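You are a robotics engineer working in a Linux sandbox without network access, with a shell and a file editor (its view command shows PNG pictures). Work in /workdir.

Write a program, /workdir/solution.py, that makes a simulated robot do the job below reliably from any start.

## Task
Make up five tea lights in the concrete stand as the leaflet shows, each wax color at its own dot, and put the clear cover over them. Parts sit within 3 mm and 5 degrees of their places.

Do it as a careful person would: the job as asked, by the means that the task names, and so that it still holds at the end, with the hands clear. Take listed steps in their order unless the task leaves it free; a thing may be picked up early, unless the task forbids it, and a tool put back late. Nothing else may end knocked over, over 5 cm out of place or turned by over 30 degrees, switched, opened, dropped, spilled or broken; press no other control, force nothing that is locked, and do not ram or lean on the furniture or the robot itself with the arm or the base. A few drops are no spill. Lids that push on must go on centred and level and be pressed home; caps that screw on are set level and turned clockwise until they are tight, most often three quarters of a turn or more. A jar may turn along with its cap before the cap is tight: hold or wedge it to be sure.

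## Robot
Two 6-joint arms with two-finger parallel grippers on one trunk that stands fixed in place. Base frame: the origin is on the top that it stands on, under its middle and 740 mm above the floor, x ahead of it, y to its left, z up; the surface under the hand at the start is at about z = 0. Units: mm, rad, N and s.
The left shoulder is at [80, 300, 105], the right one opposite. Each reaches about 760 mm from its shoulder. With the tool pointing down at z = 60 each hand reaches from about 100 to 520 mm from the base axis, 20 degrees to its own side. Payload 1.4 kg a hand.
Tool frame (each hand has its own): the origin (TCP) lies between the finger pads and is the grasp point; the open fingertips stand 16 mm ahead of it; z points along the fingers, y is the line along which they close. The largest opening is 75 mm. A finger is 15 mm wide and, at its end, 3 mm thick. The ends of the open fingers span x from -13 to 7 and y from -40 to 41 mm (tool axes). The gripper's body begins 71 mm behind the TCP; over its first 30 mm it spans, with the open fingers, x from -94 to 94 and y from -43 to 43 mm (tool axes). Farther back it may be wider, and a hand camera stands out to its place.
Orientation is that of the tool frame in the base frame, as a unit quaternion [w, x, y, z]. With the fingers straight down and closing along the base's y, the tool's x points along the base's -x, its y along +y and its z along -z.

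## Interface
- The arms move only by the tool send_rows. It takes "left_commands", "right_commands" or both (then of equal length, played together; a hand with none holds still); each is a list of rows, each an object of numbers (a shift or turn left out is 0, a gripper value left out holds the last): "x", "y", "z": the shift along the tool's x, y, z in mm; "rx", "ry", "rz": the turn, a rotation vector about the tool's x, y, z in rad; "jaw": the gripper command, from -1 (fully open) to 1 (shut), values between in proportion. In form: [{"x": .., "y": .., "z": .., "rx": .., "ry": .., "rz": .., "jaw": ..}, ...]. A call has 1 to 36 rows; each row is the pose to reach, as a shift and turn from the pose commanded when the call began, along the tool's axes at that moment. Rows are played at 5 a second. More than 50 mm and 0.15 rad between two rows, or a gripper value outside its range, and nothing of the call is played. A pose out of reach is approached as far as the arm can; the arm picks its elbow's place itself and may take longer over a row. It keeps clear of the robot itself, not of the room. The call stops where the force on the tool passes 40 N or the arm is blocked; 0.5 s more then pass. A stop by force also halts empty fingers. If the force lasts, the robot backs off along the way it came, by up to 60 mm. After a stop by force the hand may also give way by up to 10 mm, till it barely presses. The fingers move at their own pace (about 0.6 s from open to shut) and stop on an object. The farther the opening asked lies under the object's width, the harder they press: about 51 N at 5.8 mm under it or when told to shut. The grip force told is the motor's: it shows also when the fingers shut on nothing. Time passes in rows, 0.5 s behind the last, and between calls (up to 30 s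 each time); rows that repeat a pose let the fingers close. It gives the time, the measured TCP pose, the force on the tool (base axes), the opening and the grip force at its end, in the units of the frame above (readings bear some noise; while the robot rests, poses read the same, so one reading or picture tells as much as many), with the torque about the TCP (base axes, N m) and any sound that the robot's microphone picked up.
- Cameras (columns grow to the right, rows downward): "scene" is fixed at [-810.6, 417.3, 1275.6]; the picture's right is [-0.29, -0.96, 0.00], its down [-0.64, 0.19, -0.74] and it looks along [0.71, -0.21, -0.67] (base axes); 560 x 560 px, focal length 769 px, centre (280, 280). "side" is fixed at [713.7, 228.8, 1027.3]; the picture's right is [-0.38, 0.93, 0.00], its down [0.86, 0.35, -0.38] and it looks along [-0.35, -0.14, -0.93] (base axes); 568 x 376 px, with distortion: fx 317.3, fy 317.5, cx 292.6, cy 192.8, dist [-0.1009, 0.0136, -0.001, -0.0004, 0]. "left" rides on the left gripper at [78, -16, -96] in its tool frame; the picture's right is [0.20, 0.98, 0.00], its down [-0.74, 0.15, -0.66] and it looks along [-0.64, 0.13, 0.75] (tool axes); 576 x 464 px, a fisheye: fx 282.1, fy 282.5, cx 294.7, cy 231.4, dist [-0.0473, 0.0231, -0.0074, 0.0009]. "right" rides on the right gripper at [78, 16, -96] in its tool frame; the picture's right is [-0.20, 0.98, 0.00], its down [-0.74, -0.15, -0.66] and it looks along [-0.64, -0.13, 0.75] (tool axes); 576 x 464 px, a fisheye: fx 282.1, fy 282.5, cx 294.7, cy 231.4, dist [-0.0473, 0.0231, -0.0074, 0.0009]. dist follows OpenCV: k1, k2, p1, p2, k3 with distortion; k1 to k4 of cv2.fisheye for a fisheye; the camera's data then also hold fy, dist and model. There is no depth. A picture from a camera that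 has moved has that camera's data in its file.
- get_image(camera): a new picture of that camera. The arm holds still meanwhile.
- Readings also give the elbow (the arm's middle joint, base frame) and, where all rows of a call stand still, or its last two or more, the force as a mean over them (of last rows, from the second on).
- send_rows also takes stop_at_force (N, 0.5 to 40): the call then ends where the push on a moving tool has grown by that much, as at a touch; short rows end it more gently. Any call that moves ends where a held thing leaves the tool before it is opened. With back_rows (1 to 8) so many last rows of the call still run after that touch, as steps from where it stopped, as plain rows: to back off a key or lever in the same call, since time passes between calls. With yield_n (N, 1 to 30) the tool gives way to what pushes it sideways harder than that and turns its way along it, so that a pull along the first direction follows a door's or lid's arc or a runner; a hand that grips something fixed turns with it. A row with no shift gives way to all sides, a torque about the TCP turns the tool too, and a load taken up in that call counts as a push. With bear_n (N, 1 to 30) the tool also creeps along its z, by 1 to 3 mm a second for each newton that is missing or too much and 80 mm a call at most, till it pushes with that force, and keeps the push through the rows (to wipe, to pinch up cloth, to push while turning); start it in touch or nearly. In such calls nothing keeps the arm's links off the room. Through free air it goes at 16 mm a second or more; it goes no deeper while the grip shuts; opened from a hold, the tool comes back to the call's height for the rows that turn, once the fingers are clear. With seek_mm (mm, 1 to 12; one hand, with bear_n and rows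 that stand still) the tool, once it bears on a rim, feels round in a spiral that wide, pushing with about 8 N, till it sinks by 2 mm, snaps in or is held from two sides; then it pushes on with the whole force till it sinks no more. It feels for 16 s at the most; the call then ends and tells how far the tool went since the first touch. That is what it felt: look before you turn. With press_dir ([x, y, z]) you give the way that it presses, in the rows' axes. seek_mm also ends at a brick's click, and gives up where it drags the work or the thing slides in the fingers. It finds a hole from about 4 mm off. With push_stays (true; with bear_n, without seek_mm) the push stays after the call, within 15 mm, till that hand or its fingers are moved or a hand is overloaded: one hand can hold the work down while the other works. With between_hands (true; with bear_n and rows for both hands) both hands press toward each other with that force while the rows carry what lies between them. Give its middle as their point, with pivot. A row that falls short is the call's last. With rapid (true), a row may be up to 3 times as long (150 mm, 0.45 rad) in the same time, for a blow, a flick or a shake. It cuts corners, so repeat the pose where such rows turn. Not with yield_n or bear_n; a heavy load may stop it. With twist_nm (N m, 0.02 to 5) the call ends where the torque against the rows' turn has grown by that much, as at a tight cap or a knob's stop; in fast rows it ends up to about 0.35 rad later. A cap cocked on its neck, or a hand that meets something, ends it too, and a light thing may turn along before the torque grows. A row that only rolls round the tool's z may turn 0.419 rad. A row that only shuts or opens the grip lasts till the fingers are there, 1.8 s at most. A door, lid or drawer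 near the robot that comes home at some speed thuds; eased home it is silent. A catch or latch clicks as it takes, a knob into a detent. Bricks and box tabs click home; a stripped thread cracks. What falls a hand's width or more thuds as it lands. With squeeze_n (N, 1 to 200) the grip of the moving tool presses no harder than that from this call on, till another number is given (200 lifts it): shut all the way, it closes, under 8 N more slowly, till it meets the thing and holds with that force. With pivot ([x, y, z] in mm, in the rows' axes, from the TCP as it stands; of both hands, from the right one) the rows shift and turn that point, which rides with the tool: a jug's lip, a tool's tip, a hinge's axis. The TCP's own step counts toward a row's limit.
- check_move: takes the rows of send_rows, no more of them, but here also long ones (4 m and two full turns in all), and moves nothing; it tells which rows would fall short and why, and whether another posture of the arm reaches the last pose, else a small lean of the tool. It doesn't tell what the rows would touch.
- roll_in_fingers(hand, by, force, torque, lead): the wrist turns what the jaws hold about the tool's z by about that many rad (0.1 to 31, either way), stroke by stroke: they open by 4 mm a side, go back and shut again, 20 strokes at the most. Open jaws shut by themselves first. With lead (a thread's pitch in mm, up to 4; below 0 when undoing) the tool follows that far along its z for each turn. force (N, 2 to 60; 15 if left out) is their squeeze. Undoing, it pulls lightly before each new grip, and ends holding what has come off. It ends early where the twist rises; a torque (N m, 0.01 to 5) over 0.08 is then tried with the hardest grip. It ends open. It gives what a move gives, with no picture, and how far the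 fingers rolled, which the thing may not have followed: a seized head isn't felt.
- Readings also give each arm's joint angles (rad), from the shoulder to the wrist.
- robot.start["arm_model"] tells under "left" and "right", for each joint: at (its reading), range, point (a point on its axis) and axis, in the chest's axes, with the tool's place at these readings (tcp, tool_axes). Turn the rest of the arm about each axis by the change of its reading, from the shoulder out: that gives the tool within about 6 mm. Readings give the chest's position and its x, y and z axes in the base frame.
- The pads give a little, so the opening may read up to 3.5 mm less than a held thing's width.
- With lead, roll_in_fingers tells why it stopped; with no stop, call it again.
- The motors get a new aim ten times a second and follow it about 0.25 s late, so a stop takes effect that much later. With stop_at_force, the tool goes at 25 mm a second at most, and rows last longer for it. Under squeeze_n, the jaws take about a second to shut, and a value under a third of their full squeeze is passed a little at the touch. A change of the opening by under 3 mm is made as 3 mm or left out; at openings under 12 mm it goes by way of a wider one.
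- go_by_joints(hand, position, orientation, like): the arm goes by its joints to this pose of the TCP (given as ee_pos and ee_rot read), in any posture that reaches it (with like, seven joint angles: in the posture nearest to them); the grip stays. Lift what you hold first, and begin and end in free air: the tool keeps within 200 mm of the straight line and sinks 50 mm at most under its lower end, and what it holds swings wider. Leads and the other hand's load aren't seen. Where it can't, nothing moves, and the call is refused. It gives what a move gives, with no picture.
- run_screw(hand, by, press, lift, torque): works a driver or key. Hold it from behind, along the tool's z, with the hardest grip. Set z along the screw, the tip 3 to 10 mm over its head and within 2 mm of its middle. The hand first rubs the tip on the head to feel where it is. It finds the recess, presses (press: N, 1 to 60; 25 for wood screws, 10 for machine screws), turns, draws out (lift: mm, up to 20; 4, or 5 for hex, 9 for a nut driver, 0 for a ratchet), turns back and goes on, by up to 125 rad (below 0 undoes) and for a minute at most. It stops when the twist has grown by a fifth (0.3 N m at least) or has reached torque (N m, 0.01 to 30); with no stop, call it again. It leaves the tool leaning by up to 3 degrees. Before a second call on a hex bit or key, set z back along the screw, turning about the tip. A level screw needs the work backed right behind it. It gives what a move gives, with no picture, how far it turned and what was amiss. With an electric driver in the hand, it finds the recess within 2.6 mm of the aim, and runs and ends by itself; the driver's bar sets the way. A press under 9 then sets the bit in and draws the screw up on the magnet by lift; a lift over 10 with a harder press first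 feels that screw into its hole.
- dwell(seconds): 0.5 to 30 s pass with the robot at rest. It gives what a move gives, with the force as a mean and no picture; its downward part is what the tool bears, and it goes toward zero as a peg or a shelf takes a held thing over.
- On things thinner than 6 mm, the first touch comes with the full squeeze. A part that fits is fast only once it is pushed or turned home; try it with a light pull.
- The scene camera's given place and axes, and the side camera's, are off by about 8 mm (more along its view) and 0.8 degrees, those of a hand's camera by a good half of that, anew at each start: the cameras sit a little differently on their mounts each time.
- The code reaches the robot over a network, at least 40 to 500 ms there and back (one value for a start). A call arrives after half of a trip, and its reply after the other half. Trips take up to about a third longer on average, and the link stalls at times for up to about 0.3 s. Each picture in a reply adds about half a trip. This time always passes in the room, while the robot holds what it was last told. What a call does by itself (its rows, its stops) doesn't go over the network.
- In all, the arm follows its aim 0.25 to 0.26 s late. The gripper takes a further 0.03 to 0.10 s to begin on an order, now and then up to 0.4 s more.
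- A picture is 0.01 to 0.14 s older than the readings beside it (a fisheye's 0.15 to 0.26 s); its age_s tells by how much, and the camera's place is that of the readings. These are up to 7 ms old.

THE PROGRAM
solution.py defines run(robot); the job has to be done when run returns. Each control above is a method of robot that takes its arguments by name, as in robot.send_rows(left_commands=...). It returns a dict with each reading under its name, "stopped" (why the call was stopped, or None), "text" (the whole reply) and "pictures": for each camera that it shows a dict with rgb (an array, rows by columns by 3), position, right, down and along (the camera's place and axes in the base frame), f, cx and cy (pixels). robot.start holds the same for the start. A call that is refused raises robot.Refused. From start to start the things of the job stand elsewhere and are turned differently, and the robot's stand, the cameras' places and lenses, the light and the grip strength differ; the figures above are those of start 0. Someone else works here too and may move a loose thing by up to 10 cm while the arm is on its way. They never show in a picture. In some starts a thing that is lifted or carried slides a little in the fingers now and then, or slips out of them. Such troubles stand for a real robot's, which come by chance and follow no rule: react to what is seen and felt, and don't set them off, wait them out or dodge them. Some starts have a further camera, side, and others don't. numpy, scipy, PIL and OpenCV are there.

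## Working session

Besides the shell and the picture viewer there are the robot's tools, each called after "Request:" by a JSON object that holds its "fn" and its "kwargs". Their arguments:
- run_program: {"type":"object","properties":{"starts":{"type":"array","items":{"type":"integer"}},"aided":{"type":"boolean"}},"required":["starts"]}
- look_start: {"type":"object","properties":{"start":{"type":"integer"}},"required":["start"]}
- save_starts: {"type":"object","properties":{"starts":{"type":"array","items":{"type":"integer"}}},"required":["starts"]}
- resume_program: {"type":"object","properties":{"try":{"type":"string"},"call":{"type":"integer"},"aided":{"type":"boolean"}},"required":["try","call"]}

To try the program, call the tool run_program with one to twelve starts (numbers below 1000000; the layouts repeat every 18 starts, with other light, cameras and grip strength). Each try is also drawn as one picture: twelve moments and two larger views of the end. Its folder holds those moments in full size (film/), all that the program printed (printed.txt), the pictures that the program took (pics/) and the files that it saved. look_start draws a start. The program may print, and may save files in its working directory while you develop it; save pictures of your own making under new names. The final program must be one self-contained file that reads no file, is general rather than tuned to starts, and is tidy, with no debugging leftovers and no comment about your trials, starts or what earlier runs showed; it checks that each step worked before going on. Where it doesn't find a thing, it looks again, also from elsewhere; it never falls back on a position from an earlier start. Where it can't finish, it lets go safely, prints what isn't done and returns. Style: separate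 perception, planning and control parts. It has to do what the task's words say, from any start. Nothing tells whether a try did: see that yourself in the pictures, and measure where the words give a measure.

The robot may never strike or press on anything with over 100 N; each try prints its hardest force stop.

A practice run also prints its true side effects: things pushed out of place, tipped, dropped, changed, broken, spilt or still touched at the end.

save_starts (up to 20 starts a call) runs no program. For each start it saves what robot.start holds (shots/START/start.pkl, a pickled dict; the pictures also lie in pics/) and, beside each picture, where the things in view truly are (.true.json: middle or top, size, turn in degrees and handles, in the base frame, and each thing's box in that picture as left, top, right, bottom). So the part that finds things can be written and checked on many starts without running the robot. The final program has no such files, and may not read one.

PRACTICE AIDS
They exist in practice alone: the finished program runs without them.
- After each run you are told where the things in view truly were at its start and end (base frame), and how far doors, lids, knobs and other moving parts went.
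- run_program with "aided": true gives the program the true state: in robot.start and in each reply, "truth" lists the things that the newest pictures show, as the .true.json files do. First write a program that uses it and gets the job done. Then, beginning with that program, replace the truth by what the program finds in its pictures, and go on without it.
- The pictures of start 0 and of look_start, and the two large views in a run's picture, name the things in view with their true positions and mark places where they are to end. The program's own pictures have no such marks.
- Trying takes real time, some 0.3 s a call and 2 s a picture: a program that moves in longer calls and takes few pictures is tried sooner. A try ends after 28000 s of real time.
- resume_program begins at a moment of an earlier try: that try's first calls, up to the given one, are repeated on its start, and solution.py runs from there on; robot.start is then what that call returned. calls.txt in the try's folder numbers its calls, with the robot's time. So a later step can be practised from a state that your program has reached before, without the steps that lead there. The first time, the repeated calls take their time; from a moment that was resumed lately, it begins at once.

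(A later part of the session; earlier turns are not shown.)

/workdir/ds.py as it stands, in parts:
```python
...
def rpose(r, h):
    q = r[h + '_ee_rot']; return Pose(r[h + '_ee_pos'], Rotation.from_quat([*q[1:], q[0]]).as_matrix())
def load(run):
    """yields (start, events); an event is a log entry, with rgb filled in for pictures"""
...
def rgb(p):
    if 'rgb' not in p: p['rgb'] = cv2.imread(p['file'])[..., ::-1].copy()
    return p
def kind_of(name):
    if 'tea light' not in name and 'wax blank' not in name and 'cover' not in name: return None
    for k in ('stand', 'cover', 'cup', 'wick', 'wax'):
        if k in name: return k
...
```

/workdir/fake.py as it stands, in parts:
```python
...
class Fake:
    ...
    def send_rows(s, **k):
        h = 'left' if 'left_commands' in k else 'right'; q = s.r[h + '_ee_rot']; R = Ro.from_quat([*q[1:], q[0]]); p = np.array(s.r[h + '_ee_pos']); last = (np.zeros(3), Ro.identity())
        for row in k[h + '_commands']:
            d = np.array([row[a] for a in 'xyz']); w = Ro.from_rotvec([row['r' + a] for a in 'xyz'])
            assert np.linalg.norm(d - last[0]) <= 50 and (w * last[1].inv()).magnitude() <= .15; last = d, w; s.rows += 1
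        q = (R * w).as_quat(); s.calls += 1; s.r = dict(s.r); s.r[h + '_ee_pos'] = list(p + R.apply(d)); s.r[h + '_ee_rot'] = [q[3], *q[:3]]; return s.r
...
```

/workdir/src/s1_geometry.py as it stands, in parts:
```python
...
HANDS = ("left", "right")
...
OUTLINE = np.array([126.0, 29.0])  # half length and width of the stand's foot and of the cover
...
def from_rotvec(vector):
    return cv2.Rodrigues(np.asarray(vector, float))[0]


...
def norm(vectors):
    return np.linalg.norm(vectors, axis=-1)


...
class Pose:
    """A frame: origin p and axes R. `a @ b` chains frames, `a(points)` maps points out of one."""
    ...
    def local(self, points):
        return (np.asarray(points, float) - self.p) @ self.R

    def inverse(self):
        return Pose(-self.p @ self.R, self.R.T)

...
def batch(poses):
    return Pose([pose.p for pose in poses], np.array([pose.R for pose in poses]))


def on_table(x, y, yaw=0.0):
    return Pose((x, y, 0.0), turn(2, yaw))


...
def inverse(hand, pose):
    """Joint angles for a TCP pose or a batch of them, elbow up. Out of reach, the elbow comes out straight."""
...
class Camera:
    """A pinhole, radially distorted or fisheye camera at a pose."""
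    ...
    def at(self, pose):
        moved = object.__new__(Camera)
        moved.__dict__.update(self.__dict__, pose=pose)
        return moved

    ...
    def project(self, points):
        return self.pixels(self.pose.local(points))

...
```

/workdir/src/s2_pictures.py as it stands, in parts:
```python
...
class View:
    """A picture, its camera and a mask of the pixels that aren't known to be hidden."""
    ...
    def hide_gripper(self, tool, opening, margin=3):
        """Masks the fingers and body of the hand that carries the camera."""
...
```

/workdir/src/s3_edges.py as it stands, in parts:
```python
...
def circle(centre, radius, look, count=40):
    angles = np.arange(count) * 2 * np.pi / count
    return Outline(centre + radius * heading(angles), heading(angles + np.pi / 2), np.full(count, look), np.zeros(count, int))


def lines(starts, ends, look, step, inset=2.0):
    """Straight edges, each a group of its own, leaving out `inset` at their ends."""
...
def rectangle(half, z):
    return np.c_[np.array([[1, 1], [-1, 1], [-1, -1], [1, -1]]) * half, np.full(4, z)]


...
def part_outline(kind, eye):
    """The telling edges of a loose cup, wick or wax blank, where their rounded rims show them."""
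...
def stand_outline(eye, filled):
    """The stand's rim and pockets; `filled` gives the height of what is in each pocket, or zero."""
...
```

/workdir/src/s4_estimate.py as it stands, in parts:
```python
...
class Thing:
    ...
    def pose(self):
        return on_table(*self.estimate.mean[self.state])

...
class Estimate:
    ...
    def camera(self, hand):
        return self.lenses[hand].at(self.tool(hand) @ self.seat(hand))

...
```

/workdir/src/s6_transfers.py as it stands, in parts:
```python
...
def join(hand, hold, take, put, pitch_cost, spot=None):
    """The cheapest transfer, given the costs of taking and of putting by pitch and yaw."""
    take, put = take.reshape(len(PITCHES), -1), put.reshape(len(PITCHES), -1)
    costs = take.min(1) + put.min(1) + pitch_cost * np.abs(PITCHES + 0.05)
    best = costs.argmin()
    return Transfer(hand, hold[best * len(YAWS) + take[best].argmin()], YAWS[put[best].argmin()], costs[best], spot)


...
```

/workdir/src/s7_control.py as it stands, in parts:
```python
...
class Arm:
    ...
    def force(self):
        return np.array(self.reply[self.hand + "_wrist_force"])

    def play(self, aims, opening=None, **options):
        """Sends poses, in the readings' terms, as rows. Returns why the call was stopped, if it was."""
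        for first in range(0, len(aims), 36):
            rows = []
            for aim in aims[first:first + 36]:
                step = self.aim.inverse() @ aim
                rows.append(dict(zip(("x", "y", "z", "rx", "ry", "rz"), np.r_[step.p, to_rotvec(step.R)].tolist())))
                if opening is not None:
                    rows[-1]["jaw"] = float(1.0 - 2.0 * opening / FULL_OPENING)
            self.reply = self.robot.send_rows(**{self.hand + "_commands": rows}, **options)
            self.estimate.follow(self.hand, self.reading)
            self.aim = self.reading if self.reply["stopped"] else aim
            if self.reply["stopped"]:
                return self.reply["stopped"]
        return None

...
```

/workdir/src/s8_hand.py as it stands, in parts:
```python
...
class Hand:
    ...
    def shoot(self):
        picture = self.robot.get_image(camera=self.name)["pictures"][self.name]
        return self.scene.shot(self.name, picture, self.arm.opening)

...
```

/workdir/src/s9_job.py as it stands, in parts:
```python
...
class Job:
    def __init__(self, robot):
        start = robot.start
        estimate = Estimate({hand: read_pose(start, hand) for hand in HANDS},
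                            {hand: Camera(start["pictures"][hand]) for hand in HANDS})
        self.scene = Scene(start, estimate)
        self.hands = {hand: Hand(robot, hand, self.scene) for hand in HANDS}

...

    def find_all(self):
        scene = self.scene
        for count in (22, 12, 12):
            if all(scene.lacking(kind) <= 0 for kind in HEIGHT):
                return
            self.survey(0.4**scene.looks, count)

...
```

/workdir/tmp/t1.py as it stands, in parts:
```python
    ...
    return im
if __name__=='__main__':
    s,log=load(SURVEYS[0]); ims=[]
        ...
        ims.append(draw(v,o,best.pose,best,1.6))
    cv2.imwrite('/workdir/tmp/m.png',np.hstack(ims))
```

```bash
cd /workdir; cat /tmp/mon.txt | cut -c1-160; cat > lg.py <<'E'
"""lg.py run [first last] : prints the log of a dev run ; lg.py run -p no... : pictures with beliefs"""
from ds import *
from s9_job import *
def P(t): return Pose(*t)
def short(tag): return '/'.join(t for t in tag.split('/') if t not in ('play','shoot','<lambda>','fill','bring','find_all'))
def near(T,kind,p,col=None):
    c=[t for t in T if kind_of(t['name'])==kind]
    return min(c,key=lambda t:norm(np.array(t['centre'][:2])-p[:2])) if c else None
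def show(run,a=0,b=10**9,only=None):
    s,log=load(run)
    for e in log[max(a-1,0):b]:
        r=e['reply']; B=e.get('after')
        if only and only not in e['tag']: continue
        if e['name']=='send_rows':
            h='left' if 'left_commands' in e['args'] else 'right'; rows=e['args'][h+'_commands']; T=P(B['tool'][h])
            print(e['no'],h[0],short(e['tag']),len(rows),np.array([rows[-1][k] for k in 'xyz']).round(1),'tcp',T.p.round(1),f"p{np.degrees(np.arccos(-T.R[2,2])):.0f} op {r[h+'_opening']} g {r[h+'_gripper_force']}",'F',r[h+'_wrist_force'],r['stopped'] or '')
        else: print(e['no'],'   PIC' if e['name']=='get_image' else e['name'],short(e['tag']))
def prior(log,no):
    return next(e['after'] for e in log[no-2::-1] if 'after' in e)
def view_of(log,no,after=True):
    e=log[no-1]; (h,p),=e['reply']['pictures'].items(); B=e['after'] if after else prior(log,no)
    v=View(rgb(p),Camera(p).at(P(B['cam'][h]))); v.hide_gripper(P(B['tool'][h]),B['opening'][h]); return h,v,B
def pic(log,no,sc=1.,box=None,marks=True):
    h,v,B=view_of(log,no); im=cv2.resize(v.raw[...,::-1],None,fx=sc,fy=sc,interpolation=cv2.INTER_CUBIC); eye=v.camera.pose.p
    items=[(k,on_table(*x),(0,0,255) if m else (0,255,0)) for k,c,x,hi,m in B['things']]
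    if B['load']: items.append((B['load'][0],v.camera.pose@P(B['load'][1]),(0,255,255)))
    for k,T,col in items if marks else []:
        o=stand_outline(T.local(eye),[32. if l else 0 for l in B['filled']]) if k=='stand' else lines(np.roll(rectangle(OUTLINE,42),1,0),rectangle(OUTLINE,42),0,4.) if k=='cover' else part_outline(k,T.local(eye))
        pts=T(o.points); pts=pts[v.camera.pose.local(pts)[:,2]>0]
        for q in v.camera.project(pts): cv2.circle(im,tuple(np.round((q+.5)*sc-.5).astype(int)),0 if sc<2 else 1,col,-1)
    if box: im=im[int(box[1]*sc):int(box[3]*sc),int(box[0]*sc):int(box[2]*sc)].copy()
    cv2.putText(im,f"{no} {short(log[no-1]['tag'])}",(3,14),0,.45,(0,255,255)); return im
def sheet(ims,cols,out='/workdir/tmp/m.png'):
    ims=list(ims)
    while len(ims)%cols: ims.append(ims[0]*0)
    cv2.imwrite(out,np.vstack([np.hstack(ims[i:i+cols]) for i in range(0,len(ims),cols)]))
def rundir(x): return x if '/' in x else f'/workdir/runs/{int(x.split("_")[0]):03d}_start{x.split("_")[1]}'
if __name__=='__main__':
    a=sys.argv[1:]; run=rundir(a[0])
    if len(a)>1 and a[1] in('-p','-z','-Z'):
        s,log=load(run); z=a[1]; nos=[int(n) for n in a[2:]]
        sheet([pic(log,n,*{'-p':(1.,None),'-z':(1.6,(120,70,480,330)),'-Z':(3.,(210,130,390,290))}[z]) for n in nos],min(3,len(nos)))
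    elif len(a)>1 and not a[1].isdigit(): show(run,only=a[1])
    else: show(run,*map(int,a[1:]))
E
python3 lg.py 11_13 50 150 | cut -c1-170
```

```text
USER       PID %CPU %MEM    VSZ   RSS TTY      STAT START   TIME COMMAND
root         1  0.2  0.4  70860 17420 ?        S<Ll Dec29   0:26 /process_api --firecracker-init --addr 0.0.0.0:2024 --max-ws-buffer-size 32768 --block-local-co
               total        used        free      shared  buff/cache   available
Mem:            3984         681        3027          13         496        3303
Swap:              0           0           0
50 l pick/line_up/glide 5 [-0.1  0.7 27.2] tcp [265.5 219.6  42.6] p3 op 54.0 g 0.1 F [0.1, -0.9, 2.0] 
51    PIC pick/line_up/sight/look
52 l pick/line_up/glide 3 [-1.7  1.4 15.8] tcp [266.1 219.3  26.1] p3 op 54.0 g 0.0 F [1.1, -1.1, 1.9] 
53 l pick/line_up/settle 2 [ 0.5 -0.6 -0.4] tcp [265.7 219.3  26.3] p3 op 54.0 g 0.1 F [-0.3, -0.1, 0.9] 
54    PIC pick/line_up/sight/look
55 l pick/grip 6 [0. 0. 0.] tcp [264.3 219.1  25.5] p3 op 39.0 g 5.1 F [1.2, -0.4, -0.4] 
56    PIC pick/sight/look
57 l pick/rise/travel 5 [  3.2  -1.9 -52.3] tcp [265.2 219.6  75.7] p3 op 39.0 g 5.8 F [0.3, 1.6, -0.8] 
58    PIC pick/look
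59 l put_in/go/travel 6 [-98.3 -78.    5.2] tcp [334.6 113.1  71.9] p3 op 39.0 g 5.3 F [-1.8, 1.5, -0.3] 
60    PIC put_in/sight/look
61 l put_in/line_up/glide 5 [-1.1  1.7 24.4] tcp [334.6 113.6  48.6] p3 op 39.0 g 5.1 F [-0.3, -1.3, 1.6] 
62 l put_in/line_up/settle 2 [-0.5  0.1  0.9] tcp [334.9 113.3  47.8] p3 op 39.0 g 5.1 F [-1.1, 0.1, 1.2] 
63 l put_in/line_up/settle 2 [-0.   0.3  0.2] tcp [334.9 113.3  47.7] p3 op 39.0 g 5.2 F [-1.1, -0.5, 1.0] 
64    PIC put_in/line_up/sight/look
65 l put_in/line_up/settle 2 [-0.5  0.6  0. ] tcp [334.3 113.9  45.3] p4 op 39.0 g 4.8 F [-2.4, 1.5, -0.4] 
66 l put_in/line_up/settle 2 [-0.7 -0.3 -1.9] tcp [336.5 112.7  46.8] p3 op 39.0 g 5.5 F [0.1, -1.0, -0.4] 
67 l put_in/line_up/settle 2 [ 1.3 -0.3 -0.5] tcp [335.2 112.7  45.8] p4 op 39.0 g 4.6 F [5.4, -2.2, -0.6] 
68 l put_in/line_up/settle 2 [ 0.4  0.5 -1.4] tcp [335.1 113.4  46. ] p4 op 39.0 g 5.1 F [3.6, -2.7, -0.1] 
69 l put_in/line_up/settle 2 [ 0.  -0.2 -1.3] tcp [334.5 114.2  46.2] p3 op 39.0 g 5.1 F [0.5, 0.9, -0.5] 
70 l put_in/line_up/settle 2 [-0.8 -0.5 -1.1] tcp [334.6 114.   47.1] p3 op 39.0 g 5.3 F [-0.3, 0.7, -0.9] 
71    PIC put_in/line_up/sight/look
72 l put_in/line_up/settle 2 [-0.5 -1.2 -0.5] tcp [335.8 113.5  48.2] p3 op 39.0 g 5.2 F [0.8, 0.7, -1.1] 
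73 l put_in/line_up/settle 2 [ 0.5 -0.5  0.6] tcp [335.8 113.4  48.2] p3 op 39.0 g 5.4 F [2.4, -0.7, 0.1] 
74 l put_in/line_up/settle 2 [ 0.5 -0.5  0.6] tcp [334.1 114.3  47.8] p3 op 39.0 g 5.5 F [-2.5, 2.3, 0.4] 
75 l put_in/line_up/settle 2 [-1.2 -0.3  0.2] tcp [335.  113.3  48.9] p3 op 39.0 g 5.8 F [-3.0, 2.4, -1.3] 
76 l put_in/line_up/settle 2 [-0.1  0.   1.2] tcp [335.1 113.3  48.9] p3 op 39.0 g 4.4 F [-1.2, 1.9, -1.1] 
77 l put_in/line_up/settle 2 [-0.1  0.   1.2] tcp [335.9 112.3  48.4] p3 op 39.0 g 5.6 F [-0.9, 0.5, -0.2] 
78    PIC put_in/line_up/sight/look
79 l put_in/line_up/settle 2 [0.7 0.6 0.7] tcp [335.7 112.5  48.3] p3 op 39.0 g 5.0 F [-0.2, 0.8, 0.4] 
80 l put_in/line_up/settle 2 [0.7 0.3 0.7] tcp [334.9 113.1  46. ] p3 op 39.0 g 5.5 F [4.9, -4.0, 0.6] 
81 l put_in/line_up/settle 2 [-0.  -0.1 -1.3] tcp [334.7 112.8  45.9] p3 op 39.0 g 5.4 F [0.4, -0.7, 0.4] 
82 l put_in/line_up/settle 2 [-0.1  0.5 -1.4] tcp [334.7 113.6  47.8] p3 op 39.0 g 4.8 F [-2.4, 1.1, -0.4] 
83 l put_in/line_up/settle 2 [-0.6  0.1  0.2] tcp [334.7 113.4  47.7] p3 op 39.0 g 5.4 F [-1.8, 0.4, -0.7] 
84 l put_in/line_up/settle 2 [-0.4  0.2  0.1] tcp [335.  113.5  47.8] p3 op 39.0 g 5.6 F [-0.7, 0.2, -0.9] 
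85 l put_in/glide 4 [-0.7 -0.3  9.8] tcp [336.3 112.4  41.3] p3 op 39.0 g 5.3 F [-0.4, 0.7, 1.5] 
86 l put_in/settle 2 [1.1 0.5 2.9] tcp [335.  113.4  37.6] p3 op 39.0 g 5.3 F [-1.3, 0.6, 0.7] 
87 l put_in/settle 2 [-0.2  0.4 -0.4] tcp [335.  113.3  37.6] p3 op 39.0 g 5.5 F [-1.4, 1.0, -0.2] 
88 l put_in/settle 2 [-0.1  0.5 -0.4] tcp [335.1 113.3  36.8] p3 op 39.0 g 5.0 F [-1.6, 2.0, -0.6] 
89 l put_in/settle 2 [-0.   0.1 -1.1] tcp [335.  113.6  37.1] p3 op 39.0 g 5.0 F [-0.9, 0.2, -1.4] 
90 l put_in/settle 2 [-0.2 -0.2 -0.8] tcp [335.1 113.5  37. ] p3 op 39.0 g 5.2 F [-0.8, 1.6, -1.0] 
91 l put_in/settle 2 [-0.1 -0.2 -0.9] tcp [335.4 113.1  38.3] p3 op 39.0 g 5.0 F [-1.5, 1.2, 0.1] 
92    PIC put_in/look
93 l put_in/release/grip 2 [0. 0. 0.] tcp [335.6 113.1  38.2] p3 op 47.1 g 0.0 F [-1.2, 0.6, 0.2] 
94 l put_in/withdraw/travel 4 [  1.7  -0.7 -32.3] tcp [335.6 113.7  67.7] p4 op 47.1 g 0.0 F [0.1, 0.0, -1.1] 
95    PIC put_in/look
96 l pick/go/travel 10 [185.5  91.5   9.9] tcp [221.8 288.5  67.4] p3 op 54.0 g 0.1 F [2.4, -0.5, 0.6] 
97    PIC pick/sight/look
98 l pick/line_up/glide 5 [ 1.7  0.5 24.7] tcp [217.4 288.3  45.7] p3 op 54.0 g 0.1 F [0.6, 0.1, 0.4] 
99 l pick/line_up/settle 2 [-0.9 -0.8  2.3] tcp [217.5 288.   42.5] p3 op 54.0 g 0.0 F [0.3, 0.9, 0.1] 
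100    PIC pick/line_up/sight/look
101 l pick/line_up/glide 3 [-1.7 -0.3 15.9] tcp [217.8 287.4  27.3] p3 op 54.0 g 0.1 F [0.0, 1.4, 1.3] 
102 l pick/line_up/settle 2 [-0.3  0.6  0.5] tcp [218.6 286.9  26.4] p3 op 54.0 g 0.0 F [0.0, -0.1, 1.1] 
103 l pick/line_up/settle 2 [ 0.5  0.6 -0.2] tcp [217.9 287.5  26. ] p3 op 54.0 g 0.1 F [0.8, -0.6, 0.3] 
104 l pick/line_up/settle 2 [ 0.   0.  -0.6] tcp [217.8 287.5  26. ] p3 op 54.0 g 0.0 F [1.2, -1.2, 1.2] 
105 l pick/line_up/settle 2 [-0.1  0.  -0.6] tcp [217.8 287.7  26.1] p3 op 54.0 g 0.1 F [2.4, 0.9, -0.1] 
106 l pick/line_up/settle 2 [-0.2  0.2 -0.5] tcp [217.8 287.7  26.1] p3 op 54.0 g 0.0 F [1.1, -0.3, -0.5] 
107 l pick/line_up/settle 2 [-0.2  0.2 -0.5] tcp [217.9 287.8  26.1] p3 op 54.0 g 0.2 F [1.4, -0.3, -0.4] 
108    PIC pick/line_up/sight/look
109 l pick/line_up/settle 2 [-0.5 -0.1 -0.5] tcp [217.2 287.4  26.2] p3 op 54.0 g 0.0 F [-0.5, 1.2, -0.7] 
110 l pick/line_up/settle 2 [-0.6  0.1 -0.5] tcp [217.3 287.5  26.3] p3 op 54.0 g 0.0 F [-0.8, -0.7, -1.7] 
111 l pick/line_up/settle 2 [-0.6  0.1 -0.4] tcp [218.3 287.7  27.3] p3 op 54.0 g 0.1 F [-0.7, 0.7, -1.7] 
112 l pick/line_up/settle 2 [ 0.3 -0.1  0.5] tcp [218.4 287.8  27.3] p3 op 54.0 g 0.0 F [-0.4, 0.8, -0.4] 
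113 l pick/line_up/settle 2 [ 0.3 -0.1  0.5] tcp [218.5 287.8  27.2] p3 op 54.0 g 0.1 F [0.4, -1.0, -0.7] 
114 l pick/line_up/settle 2 [ 0.4 -0.1  0.5] tcp [218.5 287.8  27.2] p3 op 54.0 g 0.2 F [-0.6, 0.0, 0.5] 
115    PIC pick/line_up/sight/look
116 l pick/grip 6 [0. 0. 0.] tcp [218.6 287.9  27.6] p3 op 39.0 g 4.9 F [0.2, -0.4, -0.2] 
117    PIC pick/sight/look
118 l pick/rise/travel 5 [  2.1  -1.1 -52.8] tcp [219.4 288.9  78.4] p3 op 39.0 g 5.5 F [-1.1, -0.1, -2.4] 
119    PIC pick/look
120 l put_in/go/travel 9 [-100.6 -134.6    7.9] tcp [337.6 161.3  71.6] p2 op 39.0 g 5.8 F [-1.7, 1.4, -0.3] 
121    PIC put_in/sight/look
122 l put_in/line_up/glide 4 [-0.8 -1.3 22.1] tcp [336.4 160.   53. ] p3 op 39.0 g 5.9 F [-0.9, 1.4, 0.2] 
123 l put_in/line_up/settle 2 [0.2 0.8 2.9] tcp [336.1 160.1  50.1] p3 op 39.0 g 5.1 F [0.4, 0.2, 0.9] 
124 l put_in/line_up/settle 2 [0.  0.9 0.4] tcp [336.8 159.7  48.4] p3 op 39.0 g 5.3 F [-3.3, 1.4, 0.3] 
125 l put_in/line_up/settle 2 [ 0.7  0.4 -1. ] tcp [336.8 160.3  48.5] p3 op 39.0 g 5.0 F [0.8, -1.5, 0.3] 
126 l put_in/line_up/settle 2 [ 0.1 -0.3 -0.9] tcp [336.6 160.3  48.6] p3 op 39.0 g 5.1 F [0.9, -0.7, 0.4] 
127 l put_in/line_up/settle 2 [ 0.  -0.1 -0.8] tcp [336.5 160.5  48.7] p3 op 39.0 g 5.2 F [-0.2, -0.3, 0.3] 
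128 l put_in/line_up/settle 2 [-0.1  0.  -0.8] tcp [336.5 160.5  48.7] p3 op 39.0 g 5.9 F [-0.4, 0.0, -0.5] 
129    PIC put_in/line_up/sight/look
130 l put_in/line_up/settle 2 [ 0.   0.3 -0.9] tcp [335.7 160.8  49.5] p3 op 39.0 g 5.4 F [0.8, -1.4, 0.5] 
131 l put_in/line_up/settle 2 [-0.9  0.3 -0.1] tcp [335.6 160.7  49.6] p3 op 39.0 g 5.1 F [-1.0, 0.6, -1.2] 
132 l put_in/line_up/settle 2 [-0.8  0.4 -0. ] tcp [336.2 161.   49.5] p3 op 39.0 g 5.4 F [-0.3, -0.5, -1.2] 
133 l put_in/line_up/settle 2 [-0.7 -0.1 -0.1] tcp [337.8 160.   51.2] p2 op 39.0 g 5.8 F [-3.9, 1.4, -0.7] 
134 l put_in/line_up/settle 2 [ 0.8 -0.6  1.5] tcp [337.4 160.1  50.6] p2 op 39.0 g 5.1 F [2.5, -0.5, 0.4] 
135 l put_in/line_up/settle 2 [ 0.7 -0.3  0.9] tcp [337.  160.6  50.4] p3 op 39.0 g 5.8 F [0.3, 0.4, 0.7] 
136    PIC put_in/line_up/sight/look
137 l put_in/line_up/settle 2 [-0.4 -0.9  0.7] tcp [336.  160.8  49.5] p3 op 39.0 g 5.5 F [0.2, 0.8, -0.1] 
138 l put_in/line_up/settle 2 [-0.7  0.1 -0.1] tcp [336.1 160.3  49. ] p3 op 39.0 g 5.5 F [-2.3, 2.2, 0.3] 
139 l put_in/line_up/settle 2 [-0.3  0.2 -0.5] tcp [336.  160.6  49.1] p3 op 39.0 g 5.5 F [-0.5, 1.2, -0.3] 
140 l put_in/line_up/settle 2 [-0.7 -0.1 -0.4] tcp [337.7 159.5  49.3] p3 op 39.0 g 5.1 F [-1.2, 1.9, -0.4] 
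141 l put_in/line_up/settle 2 [ 1.  -0.6 -0.1] tcp [337.7 159.4  49.3] p3 op 39.0 g 5.0 F [-0.3, 1.4, -0.6] 
142 l put_in/line_up/settle 2 [ 1.1 -0.5 -0.1] tcp [337.4 159.3  48.5] p3 op 39.0 g 5.5 F [-1.4, 1.2, 0.8] 
143    PIC put_in/line_up/sight/look
144 l put_in/line_up/settle 2 [ 1.1  0.3 -0.6] tcp [334.7 160.3  48.6] p3 op 39.0 g 5.3 F [1.3, -0.6, 0.1] 
145 l put_in/line_up/settle 2 [-1.   1.3 -0.8] tcp [335.4 160.5  49. ] p3 op 39.0 g 5.2 F [0.8, -0.6, -0.9] 
146 l put_in/line_up/settle 2 [-0.7  1.  -0.5] tcp [336.  161.   49.1] p3 op 39.0 g 5.5 F [-0.6, 0.4, -0.9] 
147 l put_in/line_up/settle 2 [-0.9 -0.  -0.4] tcp [336.7 160.3  49.8] p3 op 39.0 g 4.8 F [-1.2, 0.4, -0.4] 
148 l put_in/glide 4 [-0.6 -0.6  9.9] tcp [338.3 159.5  44.2] p2 op 39.0 g 5.2 F [-0.5, 0.4, 0.9] 
149 l put_in/settle 2 [ 1.  -1.4  3.7] tcp [336.2 160.4  39.9] p3 op 39.0 g 5.2 F [1.4, 0.0, 0.3] 
150 l put_in/settle 2 [-0.5 -0.2 -0.1] tcp [335.9 160.7  38.3] p3 op 39.0 g 5.0 F [-5.3, 2.4, -0.3] 
```

```bash
cd /workdir; cat > tmp/j1.py <<'E'
import sys; sys.path.insert(0,'/workdir')
from lg import *
def fromq(r,h):
    j=np.array(r[h+'_joint angles']); q=np.array([-j[0],j[1],j[3],j[4],np.pi/2-j[5],-j[6]])
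    return q if h=='left' else q*[-1,1,1,1,-1,-1]
def trace(run):
    s,log=load(run); aim={h:rpose(s,h) for h in HANDS}; out=[]; last={h:s for h in HANDS}
    for e in log:
        if e['name']!='send_rows': continue
        h='left' if 'left_commands' in e['args'] else 'right'; rows=e['args'][h+'_commands']; r=e['reply']
        A=[aim[h]@Pose([w[k] for k in 'xyz'],from_rotvec([w['r'+k] for k in 'xyz'])) for w in rows]
        out.append(dict(no=e['no'],h=h,tag=short(e['tag']),cmd0=inverse(h,aim[h]),cmds=inverse(h,batch(A)),q=inverse(h,rpose(r,h)),qj=fromq(r,h),q0=inverse(h,rpose(last[h],h)),stopped=r['stopped'],clock=r['clock']))
        aim[h]=A[-1]; last[h]=r
    return out
if __name__=='__main__':
    T=trace(rundir(sys.argv[1])); np.set_printoptions(precision=1,formatter={'float':lambda x:f'{x:5.1f}'})
    for t in T:
        if int(sys.argv[2])<=t['no']<=int(sys.argv[3]): print(t['no'],t['tag'][-6:].ljust(6),len(t['cmds']),'dcmd',(t['cmds'][-1]-t['cmd0'])*1e3,'dq',(t['q']-t['q0'])*1e3,'lag',(t['cmds'][-1]-t['q'])*1e3)
E
python3 tmp/j1.py 11_13 48 152
```

```text
48 travel 11 dcmd [-1053.0 275.5 173.1 -277.9  48.9  -7.0] dq [-1051.7 273.5 155.5 -269.5  49.6  -2.3] lag [  0.7   0.1   8.2  -5.8   1.8   0.5]
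50 /glide 5 dcmd [  6.0  33.3  78.0 -103.7   9.6   0.0] dq [  1.5  29.3  83.4 -105.7   5.5  -2.2] lag [  5.2   4.1   2.7  -3.9   5.9   2.8]
52 /glide 3 dcmd [  5.5  25.1  39.1 -65.4   3.3   1.5] dq [  5.1  26.3  40.5 -67.4   3.7   3.2] lag [  5.6   2.9   1.3  -1.9   5.5   1.0]
53 settle 2 dcmd [ -2.3  -1.8   0.2   2.3  -0.1  -1.9] dq [ -1.6  -1.6   1.0   0.5   0.1  -1.6] lag [  5.0   2.7   0.5  -0.1   5.3   0.7]
55 k/grip 6 dcmd [  0.0   0.0   0.0   0.0   0.0   0.0] dq [  2.0  -0.1   3.7  -0.8   6.6   0.3] lag [  3.0   2.8  -3.2   0.7  -1.3   0.4]
57 travel 5 dcmd [ -2.4 -69.6 -143.4 205.9  -5.4   3.2] dq [  0.7 -64.9 -139.5 198.6  -1.3   4.4] lag [ -0.1  -1.9  -7.0   8.0  -5.4  -0.8]
59 travel 6 dcmd [-223.5 421.7 -516.1  92.9   2.7  -7.4] dq [-224.8 416.7 -526.2 104.1  -2.0 -11.2] lag [  1.1   3.1   3.1  -3.2  -0.8   3.0]
61 /glide 5 dcmd [  4.6  23.8  64.7 -79.0   5.9   0.3] dq [  3.3  19.1  66.9 -78.8   4.2   1.6] lag [  2.5   7.8   0.9  -3.4   0.9   1.7]
62 settle 2 dcmd [  0.7   2.9  -0.5  -1.7   1.0  -1.1] dq [ -1.0   0.5   2.0  -4.5  -0.6  -1.1] lag [  4.3  10.1  -1.6  -0.7   2.5   1.7]
63 settle 2 dcmd [  1.5   2.0  -1.6   1.4   1.4  -0.2] dq [  0.2  -0.1   0.6  -0.5  -0.0   0.2] lag [  5.6  12.2  -3.8   1.2   3.9   1.3]
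65 settle 2 dcmd [  2.5   2.5  -3.3   1.5   1.3  -0.4] dq [  4.0   9.2  -2.3   2.8   2.9  -0.0] lag [  4.1   5.5  -4.7  -0.1   2.2   0.9]
66 settle 2 dcmd [ -0.5  -3.1  -4.0   2.0  -0.4  -0.9] dq [  0.3   2.5 -11.3   2.6  -0.0   2.1] lag [  3.2  -0.0   2.6  -0.7   1.8  -2.2]
67 settle 2 dcmd [ -0.8  -6.7   7.6  -2.2  -0.4  -2.3] dq [ -1.5  -0.1   5.1  -1.4   1.5  -5.2] lag [  4.0  -6.6   5.0  -1.5  -0.1   0.8]
68 settle 2 dcmd [  0.7  -5.7   1.9   0.2  -1.3   1.5] dq [  2.3  -1.9   2.0  -0.2  -0.1  -0.1] lag [  2.3 -10.4   4.9  -1.1  -1.3   2.4]
69 settle 2 dcmd [ -1.2  -4.1   0.3   0.3  -1.2   1.0] dq [  0.6  -5.7   7.4  -3.6  -0.6   0.5] lag [  0.5  -8.9  -2.2   2.8  -1.9   2.8]
70 settle 2 dcmd [ -1.8   0.3  -5.4   2.7  -0.8   0.5] dq [ -2.1  -2.0  -1.0   1.2  -0.6   2.2] lag [  0.9  -6.6  -6.6   4.3  -2.1   1.1]
72 settle 2 dcmd [ -3.0   1.0  -3.9   1.8   0.3  -0.9] dq [ -2.1   0.1  -6.4   2.3  -1.1  -2.2] lag [ -0.1  -5.7  -4.1   3.8  -0.7   2.4]
73 settle 2 dcmd [ -1.4  -0.1   2.7  -1.3   0.9   0.8] dq [ -0.2   0.2  -0.3   0.1   0.0  -0.2] lag [ -1.2  -5.9  -1.0   2.4   0.2   3.5]
74 settle 2 dcmd [ -1.2  -0.2   3.0  -1.4   0.9   1.0] dq [ -1.4  -7.3  12.7  -5.3  -0.1   4.9] lag [ -1.0   1.1 -10.7   6.3   1.2  -0.4]
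75 settle 2 dcmd [ -0.2   6.0  -7.9   3.1   1.0  -1.8] dq [ -1.1   2.4  -8.5   4.2  -0.5  -1.2] lag [ -0.1   4.8 -10.2   5.2   2.7  -1.1]
76 settle 2 dcmd [  0.7   3.5  -0.1  -1.0   1.3  -0.9] dq [ -0.1  -1.5   1.9  -2.2  -0.6  -0.2] lag [  0.7   9.9 -12.1   6.5   4.6  -1.7]
77 settle 2 dcmd [  0.7   4.4  -1.1   0.3   1.6  -0.8] dq [  1.5  10.2 -12.1   7.2   3.7   1.7] lag [ -0.0   4.1  -1.1  -0.4   2.6  -4.2]
79 settle 2 dcmd [  1.0  -2.7   6.9  -4.2  -1.3  -1.1] dq [  1.3   1.5  -1.8   2.3   0.6  -0.6] lag [ -0.3  -0.1   7.7  -6.9   0.7  -4.7]
80 settle 2 dcmd [  0.0  -3.5   7.8  -5.5  -1.6  -0.9] dq [  1.5  -2.4  13.0 -10.7   0.1  -4.8] lag [ -1.7  -1.2   2.5  -1.7  -1.0  -0.8]
81 settle 2 dcmd [ -1.1  -1.6  -3.0   3.5  -1.7   1.7] dq [ -1.6   1.7  -1.8   1.9   0.6   0.4] lag [ -1.2  -4.5   1.3  -0.1  -3.3   0.5]
82 settle 2 dcmd [  0.3  -2.5  -2.2   2.5  -2.1   1.9] dq [ -0.8  -3.9  -1.7   4.9  -4.4   1.0] lag [ -0.2  -3.1   0.8  -2.5  -0.9   1.4]
83 settle 2 dcmd [  0.4   0.6  -0.6  -1.8   0.6   1.0] dq [  0.3  -1.6   2.3  -3.2   1.3   0.2] lag [  0.0  -0.9  -2.1  -1.1  -1.6   2.2]
84 settle 2 dcmd [  0.3   1.4  -1.8   0.1  -0.2   0.9] dq [  1.2   0.6  -1.3   0.8  -0.1   1.2] lag [ -0.8  -0.1  -2.6  -1.8  -1.7   1.9]
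85 /glide 4 dcmd [ -2.3   9.2  25.9 -34.9  -0.1  -0.1] dq [ -1.8   3.4  19.2 -30.9  -0.5  -0.1] lag [ -1.3   5.7   4.0  -5.8  -1.3   2.0]
86 settle 2 dcmd [  1.1   2.9   8.4  -6.0   0.2   0.2] dq [ -1.0   3.1  12.1  -8.8  -0.1   3.6] lag [  0.8   5.5   0.3  -3.0  -1.0  -1.4]
87 settle 2 dcmd [  1.7   1.7  -3.7   3.5   0.3  -1.9] dq [ -0.2   0.2  -0.3   0.1   0.0  -0.2] lag [  2.7   7.0  -3.1   0.4  -0.7  -3.1]
88 settle 2 dcmd [  1.9   1.5  -3.5   3.4   0.3  -1.7] dq [  1.8   5.1  -3.6   2.7  -0.5  -6.4] lag [  2.9   3.4  -3.0   1.1   0.2   1.5]
89 settle 2 dcmd [  0.6  -1.8  -1.8   2.4   0.6   1.8] dq [  1.1  -1.3   0.8   0.6  -0.1   1.1] lag [  2.4   2.9  -5.6   2.9   0.8   2.3]
90 settle 2 dcmd [ -0.3  -0.7  -2.5   2.0   0.7   0.9] dq [ -0.1   0.6  -0.6  -0.1   0.0  -0.1] lag [  2.1   1.6  -7.5   5.0   1.5   3.3]
91 settle 2 dcmd [ -0.3  -1.2  -2.0   2.0   0.7   1.0] dq [ -1.0   0.7  -6.4   5.6   0.1  -1.0] lag [  2.8  -0.3  -3.1   1.4   2.1   5.2]
93 e/grip 2 dcmd [  0.0   0.0   0.0   0.0   0.0   0.0] dq [  1.3   0.1  -0.2   0.1  -0.1   1.3] lag [  1.6  -0.5  -2.9   1.2   2.2   4.0]
94 travel 4 dcmd [ -1.8 -23.4 -95.5 116.3 -10.1  -1.7] dq [  0.1 -14.3 -94.9 116.8  -4.0   2.1] lag [ -0.3  -9.6  -3.5   0.8  -3.9   0.2]
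96 travel 10 dcmd [534.2 -649.9 782.2 -132.6  -5.5 -92.7] dq [531.8 -652.2 775.2 -137.0  -9.8 -90.0] lag [  2.1  -7.2   3.6   5.1   0.4  -2.5]
98 /glide 5 dcmd [  3.2  24.3  83.3 -100.6   5.6  -6.1] dq [  3.1  15.7  78.9 -86.8   2.8  -6.7] lag [  2.3   1.4   8.0  -8.6   3.2  -1.9]
99 settle 2 dcmd [ -3.0   7.0   3.8 -10.8   1.6  -1.2] dq [ -2.2   5.1   9.1 -14.3   0.1  -2.2] lag [  1.5   3.3   2.7  -5.2   4.7  -0.9]
101 /glide 3 dcmd [ -2.5  28.1  43.5 -73.2   3.2   3.0] dq [ -5.0  25.4  43.2 -68.8   0.3  -5.0] lag [  4.0   5.9   3.1  -9.6   7.6   7.1]
102 settle 2 dcmd [  3.8   1.6   0.9  -2.5   1.6   5.2] dq [  4.4   4.6   0.1  -5.0   7.5  12.6] lag [  3.4   2.9   3.9  -7.1   1.7  -0.3]
103 settle 2 dcmd [  1.1  -2.5   1.1   1.5  -2.8  -2.3] dq [  3.9  -1.9   3.5  -1.5  -0.0  -2.1] lag [  0.6   2.4   1.5  -4.1  -1.1  -0.5]
104 settle 2 dcmd [ -1.9  -0.9  -1.8   2.8  -2.8  -1.8] dq [ -0.0  -0.4   0.4   0.0   0.0  -0.0] lag [ -1.3   1.9  -0.7  -1.3  -3.9  -2.2]
105 settle 2 dcmd [ -1.9  -0.5  -2.1   2.8  -2.8  -1.7] dq [ -4.4  -0.3  -0.3   0.8  -3.8  -2.4] lag [  1.2   1.6  -2.4   0.6  -2.8  -1.5]
106 settle 2 dcmd [  1.0  -0.2  -2.0   2.2  -0.5  -0.0] dq [  0.0   0.0   0.0   0.0   0.0   0.0] lag [  2.2   1.4  -4.4   2.8  -3.4  -1.5]
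107 settle 2 dcmd [  1.0  -0.2  -2.0   2.2  -0.5  -0.0] dq [  1.4   0.3  -0.2  -0.0  -0.0  -0.6] lag [  1.8   0.9  -6.1   5.0  -3.8  -0.9]
109 settle 2 dcmd [ -1.0  -0.7  -2.2   0.9  -1.0   0.1] dq [ -0.9  -0.5   0.1   0.5   0.1  -0.9] lag [  1.8   0.8  -8.3   5.5  -4.9   0.1]
110 settle 2 dcmd [ -0.2  -0.2  -2.2   0.5  -1.0   0.9] dq [ -0.4   0.3  -0.7   0.4  -0.0   1.6] lag [  2.0   0.2  -9.8   5.5  -5.9  -0.6]
111 settle 2 dcmd [  0.1  -0.5  -1.6   0.1  -1.0  -0.1] dq [  0.4   0.1  -5.0   3.1  -2.1  -1.7] lag [  1.7  -0.3  -6.4   2.5  -4.7   1.0]
112 settle 2 dcmd [ -0.5  -1.1   3.0  -2.8   0.3   0.6] dq [ -0.4   0.1  -0.1   0.0  -0.0   1.6] lag [  1.6  -1.4  -3.4  -0.3  -4.4  -0.0]
113 settle 2 dcmd [ -0.3  -1.1   3.0  -2.8   0.3  -0.4] dq [  0.9   0.9  -0.3  -0.5   0.0  -1.1] lag [  0.4  -3.4  -0.1  -2.5  -4.1   0.7]
114 settle 2 dcmd [ -1.0  -1.9   3.3  -2.3   0.3   0.1] dq [  0.0   0.0   0.0   0.0   0.0   0.0] lag [ -0.6  -5.3   3.2  -4.9  -3.8   0.8]
116 k/grip 6 dcmd [  0.0   0.0   0.0   0.0   0.0   0.0] dq [ -1.3  -4.8   1.4  -0.5  -2.3  -1.4] lag [  0.7  -0.5   1.8  -4.3  -1.5   2.2]
118 travel 5 dcmd [  0.3 -68.2 -163.2 226.2  -3.1   2.0] dq [  3.4 -65.2 -157.6 219.2  -2.6   5.3] lag [ -2.5  -3.5  -3.8   2.6  -2.0  -1.1]
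120 travel 9 dcmd [-484.4 533.7 -558.1  15.7 -20.9 563.7] dq [-483.1 524.2 -553.5   7.4 -17.2 561.9] lag [ -3.8   5.9  -8.4  10.9  -5.7   0.7]
122 /glide 4 dcmd [ -4.7  28.0  53.1 -66.8   1.5  -2.4] dq [ -7.2  26.6  41.8 -52.4  -1.0   0.1] lag [ -1.3   7.3   2.9  -3.5  -3.1  -1.8]
123 settle 2 dcmd [  3.4   1.6   9.1 -12.2   1.5  -1.0] dq [ -0.3   3.0   8.0  -9.0   0.1  -0.3] lag [  2.5   5.9   4.1  -6.7  -1.7  -2.5]
124 settle 2 dcmd [  3.6  -0.6   2.0  -4.0   1.5  -0.8] dq [  1.1   3.5   1.7  -7.1  -0.1  -3.4] lag [  5.1   1.8   4.4  -3.6  -0.2   0.2]
125 settle 2 dcmd [  2.8  -4.0   1.1   1.5   1.5   1.1] dq [  4.1  -1.5   1.6  -0.1   1.9   1.5] lag [  3.8  -0.7   3.8  -2.0  -0.6  -0.2]
126 settle 2 dcmd [ -0.4  -2.7  -0.3   1.6   0.4  -0.5] dq [ -0.5  -0.5   0.4   0.2   0.0  -0.5] lag [  3.9  -2.9   3.2  -0.5  -0.2  -0.2]
127 settle 2 dcmd [  0.1  -2.2  -0.6   1.4   0.4  -0.1] dq [ -0.9   1.1  -1.3   2.4  -1.9  -0.9] lag [  4.9  -6.2   3.9  -1.5   2.0   0.6]
128 settle 2 dcmd [  0.6  -2.6  -0.1   0.0   1.5   0.5] dq [  0.0   0.0   0.0   0.0   0.0   0.0] lag [  5.5  -8.8   3.9  -1.5   3.5   1.1]
130 settle 2 dcmd [  1.6  -2.9  -0.3   0.4   1.3   0.8] dq [  1.7  -7.8   6.1  -2.3  -0.2  -1.1] lag [  5.5  -3.9  -2.5   1.2   5.1   3.0]
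131 settle 2 dcmd [  0.2   2.9  -4.4   1.1   1.4   1.1] dq [ -0.6  -0.0  -0.4   0.4   0.0  -0.6] lag [  6.4  -0.9  -6.6   2.0   6.5   4.7]
132 settle 2 dcmd [  0.8   2.9  -4.1   0.8   1.4   1.6] dq [  5.2   1.0  -1.6   0.3   7.8   5.4] lag [  1.9   1.0  -9.1   2.6   0.1   1.0]
133 settle 2 dcmd [ -2.7   1.9  -2.7   0.6  -3.2  -2.0] dq [ -0.8  -0.1  -8.0   2.1  -0.3   1.8] lag [ -0.0   3.0  -3.9   1.0  -2.8  -2.8]
134 settle 2 dcmd [ -2.1   0.6   5.8  -3.0  -3.1  -3.0] dq [ -0.9  -0.9   3.7  -2.8   0.0  -0.9] lag [ -1.2   4.4  -1.7   0.8  -5.9  -4.9]
135 settle 2 dcmd [ -1.3   1.3   2.6  -0.6  -3.1  -2.2] dq [ -4.0   0.3   1.8   0.2  -7.7  -4.1] lag [  1.5   5.5  -0.9  -0.1  -1.3  -2.9]
137 settle 2 dcmd [ -2.4   1.8   0.3  -0.7   1.4  -0.1] dq [ -2.5  -0.2   3.9  -1.8   0.2  -2.4] lag [  1.6   7.5  -4.5   1.0  -0.0  -0.6]
138 settle 2 dcmd [ -0.3   2.4  -3.6   1.5   1.3   1.9] dq [ -0.8   3.4  -2.3   0.9   0.1  -0.7] lag [  2.1   6.5  -5.8   1.5   1.1   2.1]
139 settle 2 dcmd [  0.4  -0.0  -2.2   1.2   1.2   2.6] dq [  1.2  -1.0   1.1   0.0  -0.1   1.2] lag [  1.3   7.5  -9.0   2.8   2.4   3.5]
140 settle 2 dcmd [ -0.6   0.9  -3.1   1.2   1.2   1.6] dq [ -1.2   5.4  -8.8   1.5  -0.1   1.5] lag [  1.8   3.0  -3.2   2.5   3.7   3.6]
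141 settle 2 dcmd [  0.3  -4.2   5.1  -0.7   1.3   0.9] dq [ -0.2   0.2  -0.3   0.1   0.0  -0.2] lag [  2.4  -1.3   2.1   1.8   5.0   4.7]
142 settle 2 dcmd [  0.5  -4.3   5.3  -0.7   1.3   1.1] dq [  3.3  -0.3   3.4  -3.3   3.9   0.7] lag [ -0.4  -5.4   4.0   4.4   2.4   5.1]
144 settle 2 dcmd [  1.6  -3.7   2.6   1.0  -1.0   1.1] dq [  0.6  -4.4   7.7   2.7   2.2   3.4] lag [  0.6  -4.7  -1.1   2.8  -0.9   2.8]
145 settle 2 dcmd [  1.3   1.3  -5.5   0.5  -2.4  -0.9] dq [ -1.6  -0.3  -1.0  -0.6  -4.1   0.0] lag [  3.5  -3.1  -5.6   3.8   0.8   1.9]
146 settle 2 dcmd [  2.1   1.1  -4.1   0.4   0.1  -1.0] dq [  3.8   1.0  -1.9   0.9  -0.1  -0.7] lag [  1.9  -3.1  -7.8   3.4   1.0   1.6]
147 settle 2 dcmd [ -1.0   0.3  -2.6  -0.4   0.2  -1.4] dq [ -0.4  -1.0  -2.8  -0.2   1.8   2.3] lag [  1.3  -1.7  -7.6   3.2  -0.6  -2.1]
148 /glide 4 dcmd [ -3.5   9.5  27.1 -36.6  -1.5  -4.2] dq [  0.1   4.3  15.3 -27.6  -0.4  -0.9] lag [ -2.3   3.5   4.2  -5.7  -1.7  -5.4]
149 settle 2 dcmd [ -3.0   2.7  12.1  -9.6  -0.6  -2.9] dq [ -2.0  -0.6  19.3 -14.7   0.3  -1.0] lag [ -3.3   6.8  -3.1  -0.6  -2.5  -7.3]
150 settle 2 dcmd [ -1.4   4.0  -5.3   4.1  -0.7  -1.8] dq [ -1.5   5.8  -0.3   0.5  -1.6  -1.5] lag [ -3.2   4.9  -8.1   3.0  -1.6  -7.6]
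151 settle 2 dcmd [ -0.4   0.4  -6.7   5.4   0.2  -0.8] dq [ -2.2   3.6 -10.9   7.3   0.1  -2.2] lag [ -1.4   1.8  -3.9   1.1  -1.5  -6.2]
152 settle 2 dcmd [  1.5  -2.6   2.6  -0.8   0.1   1.1] dq [  1.4   0.1  -0.5   0.5  -0.1   1.4] lag [ -1.3  -1.0  -0.8  -0.1  -1.3  -6.5]
```

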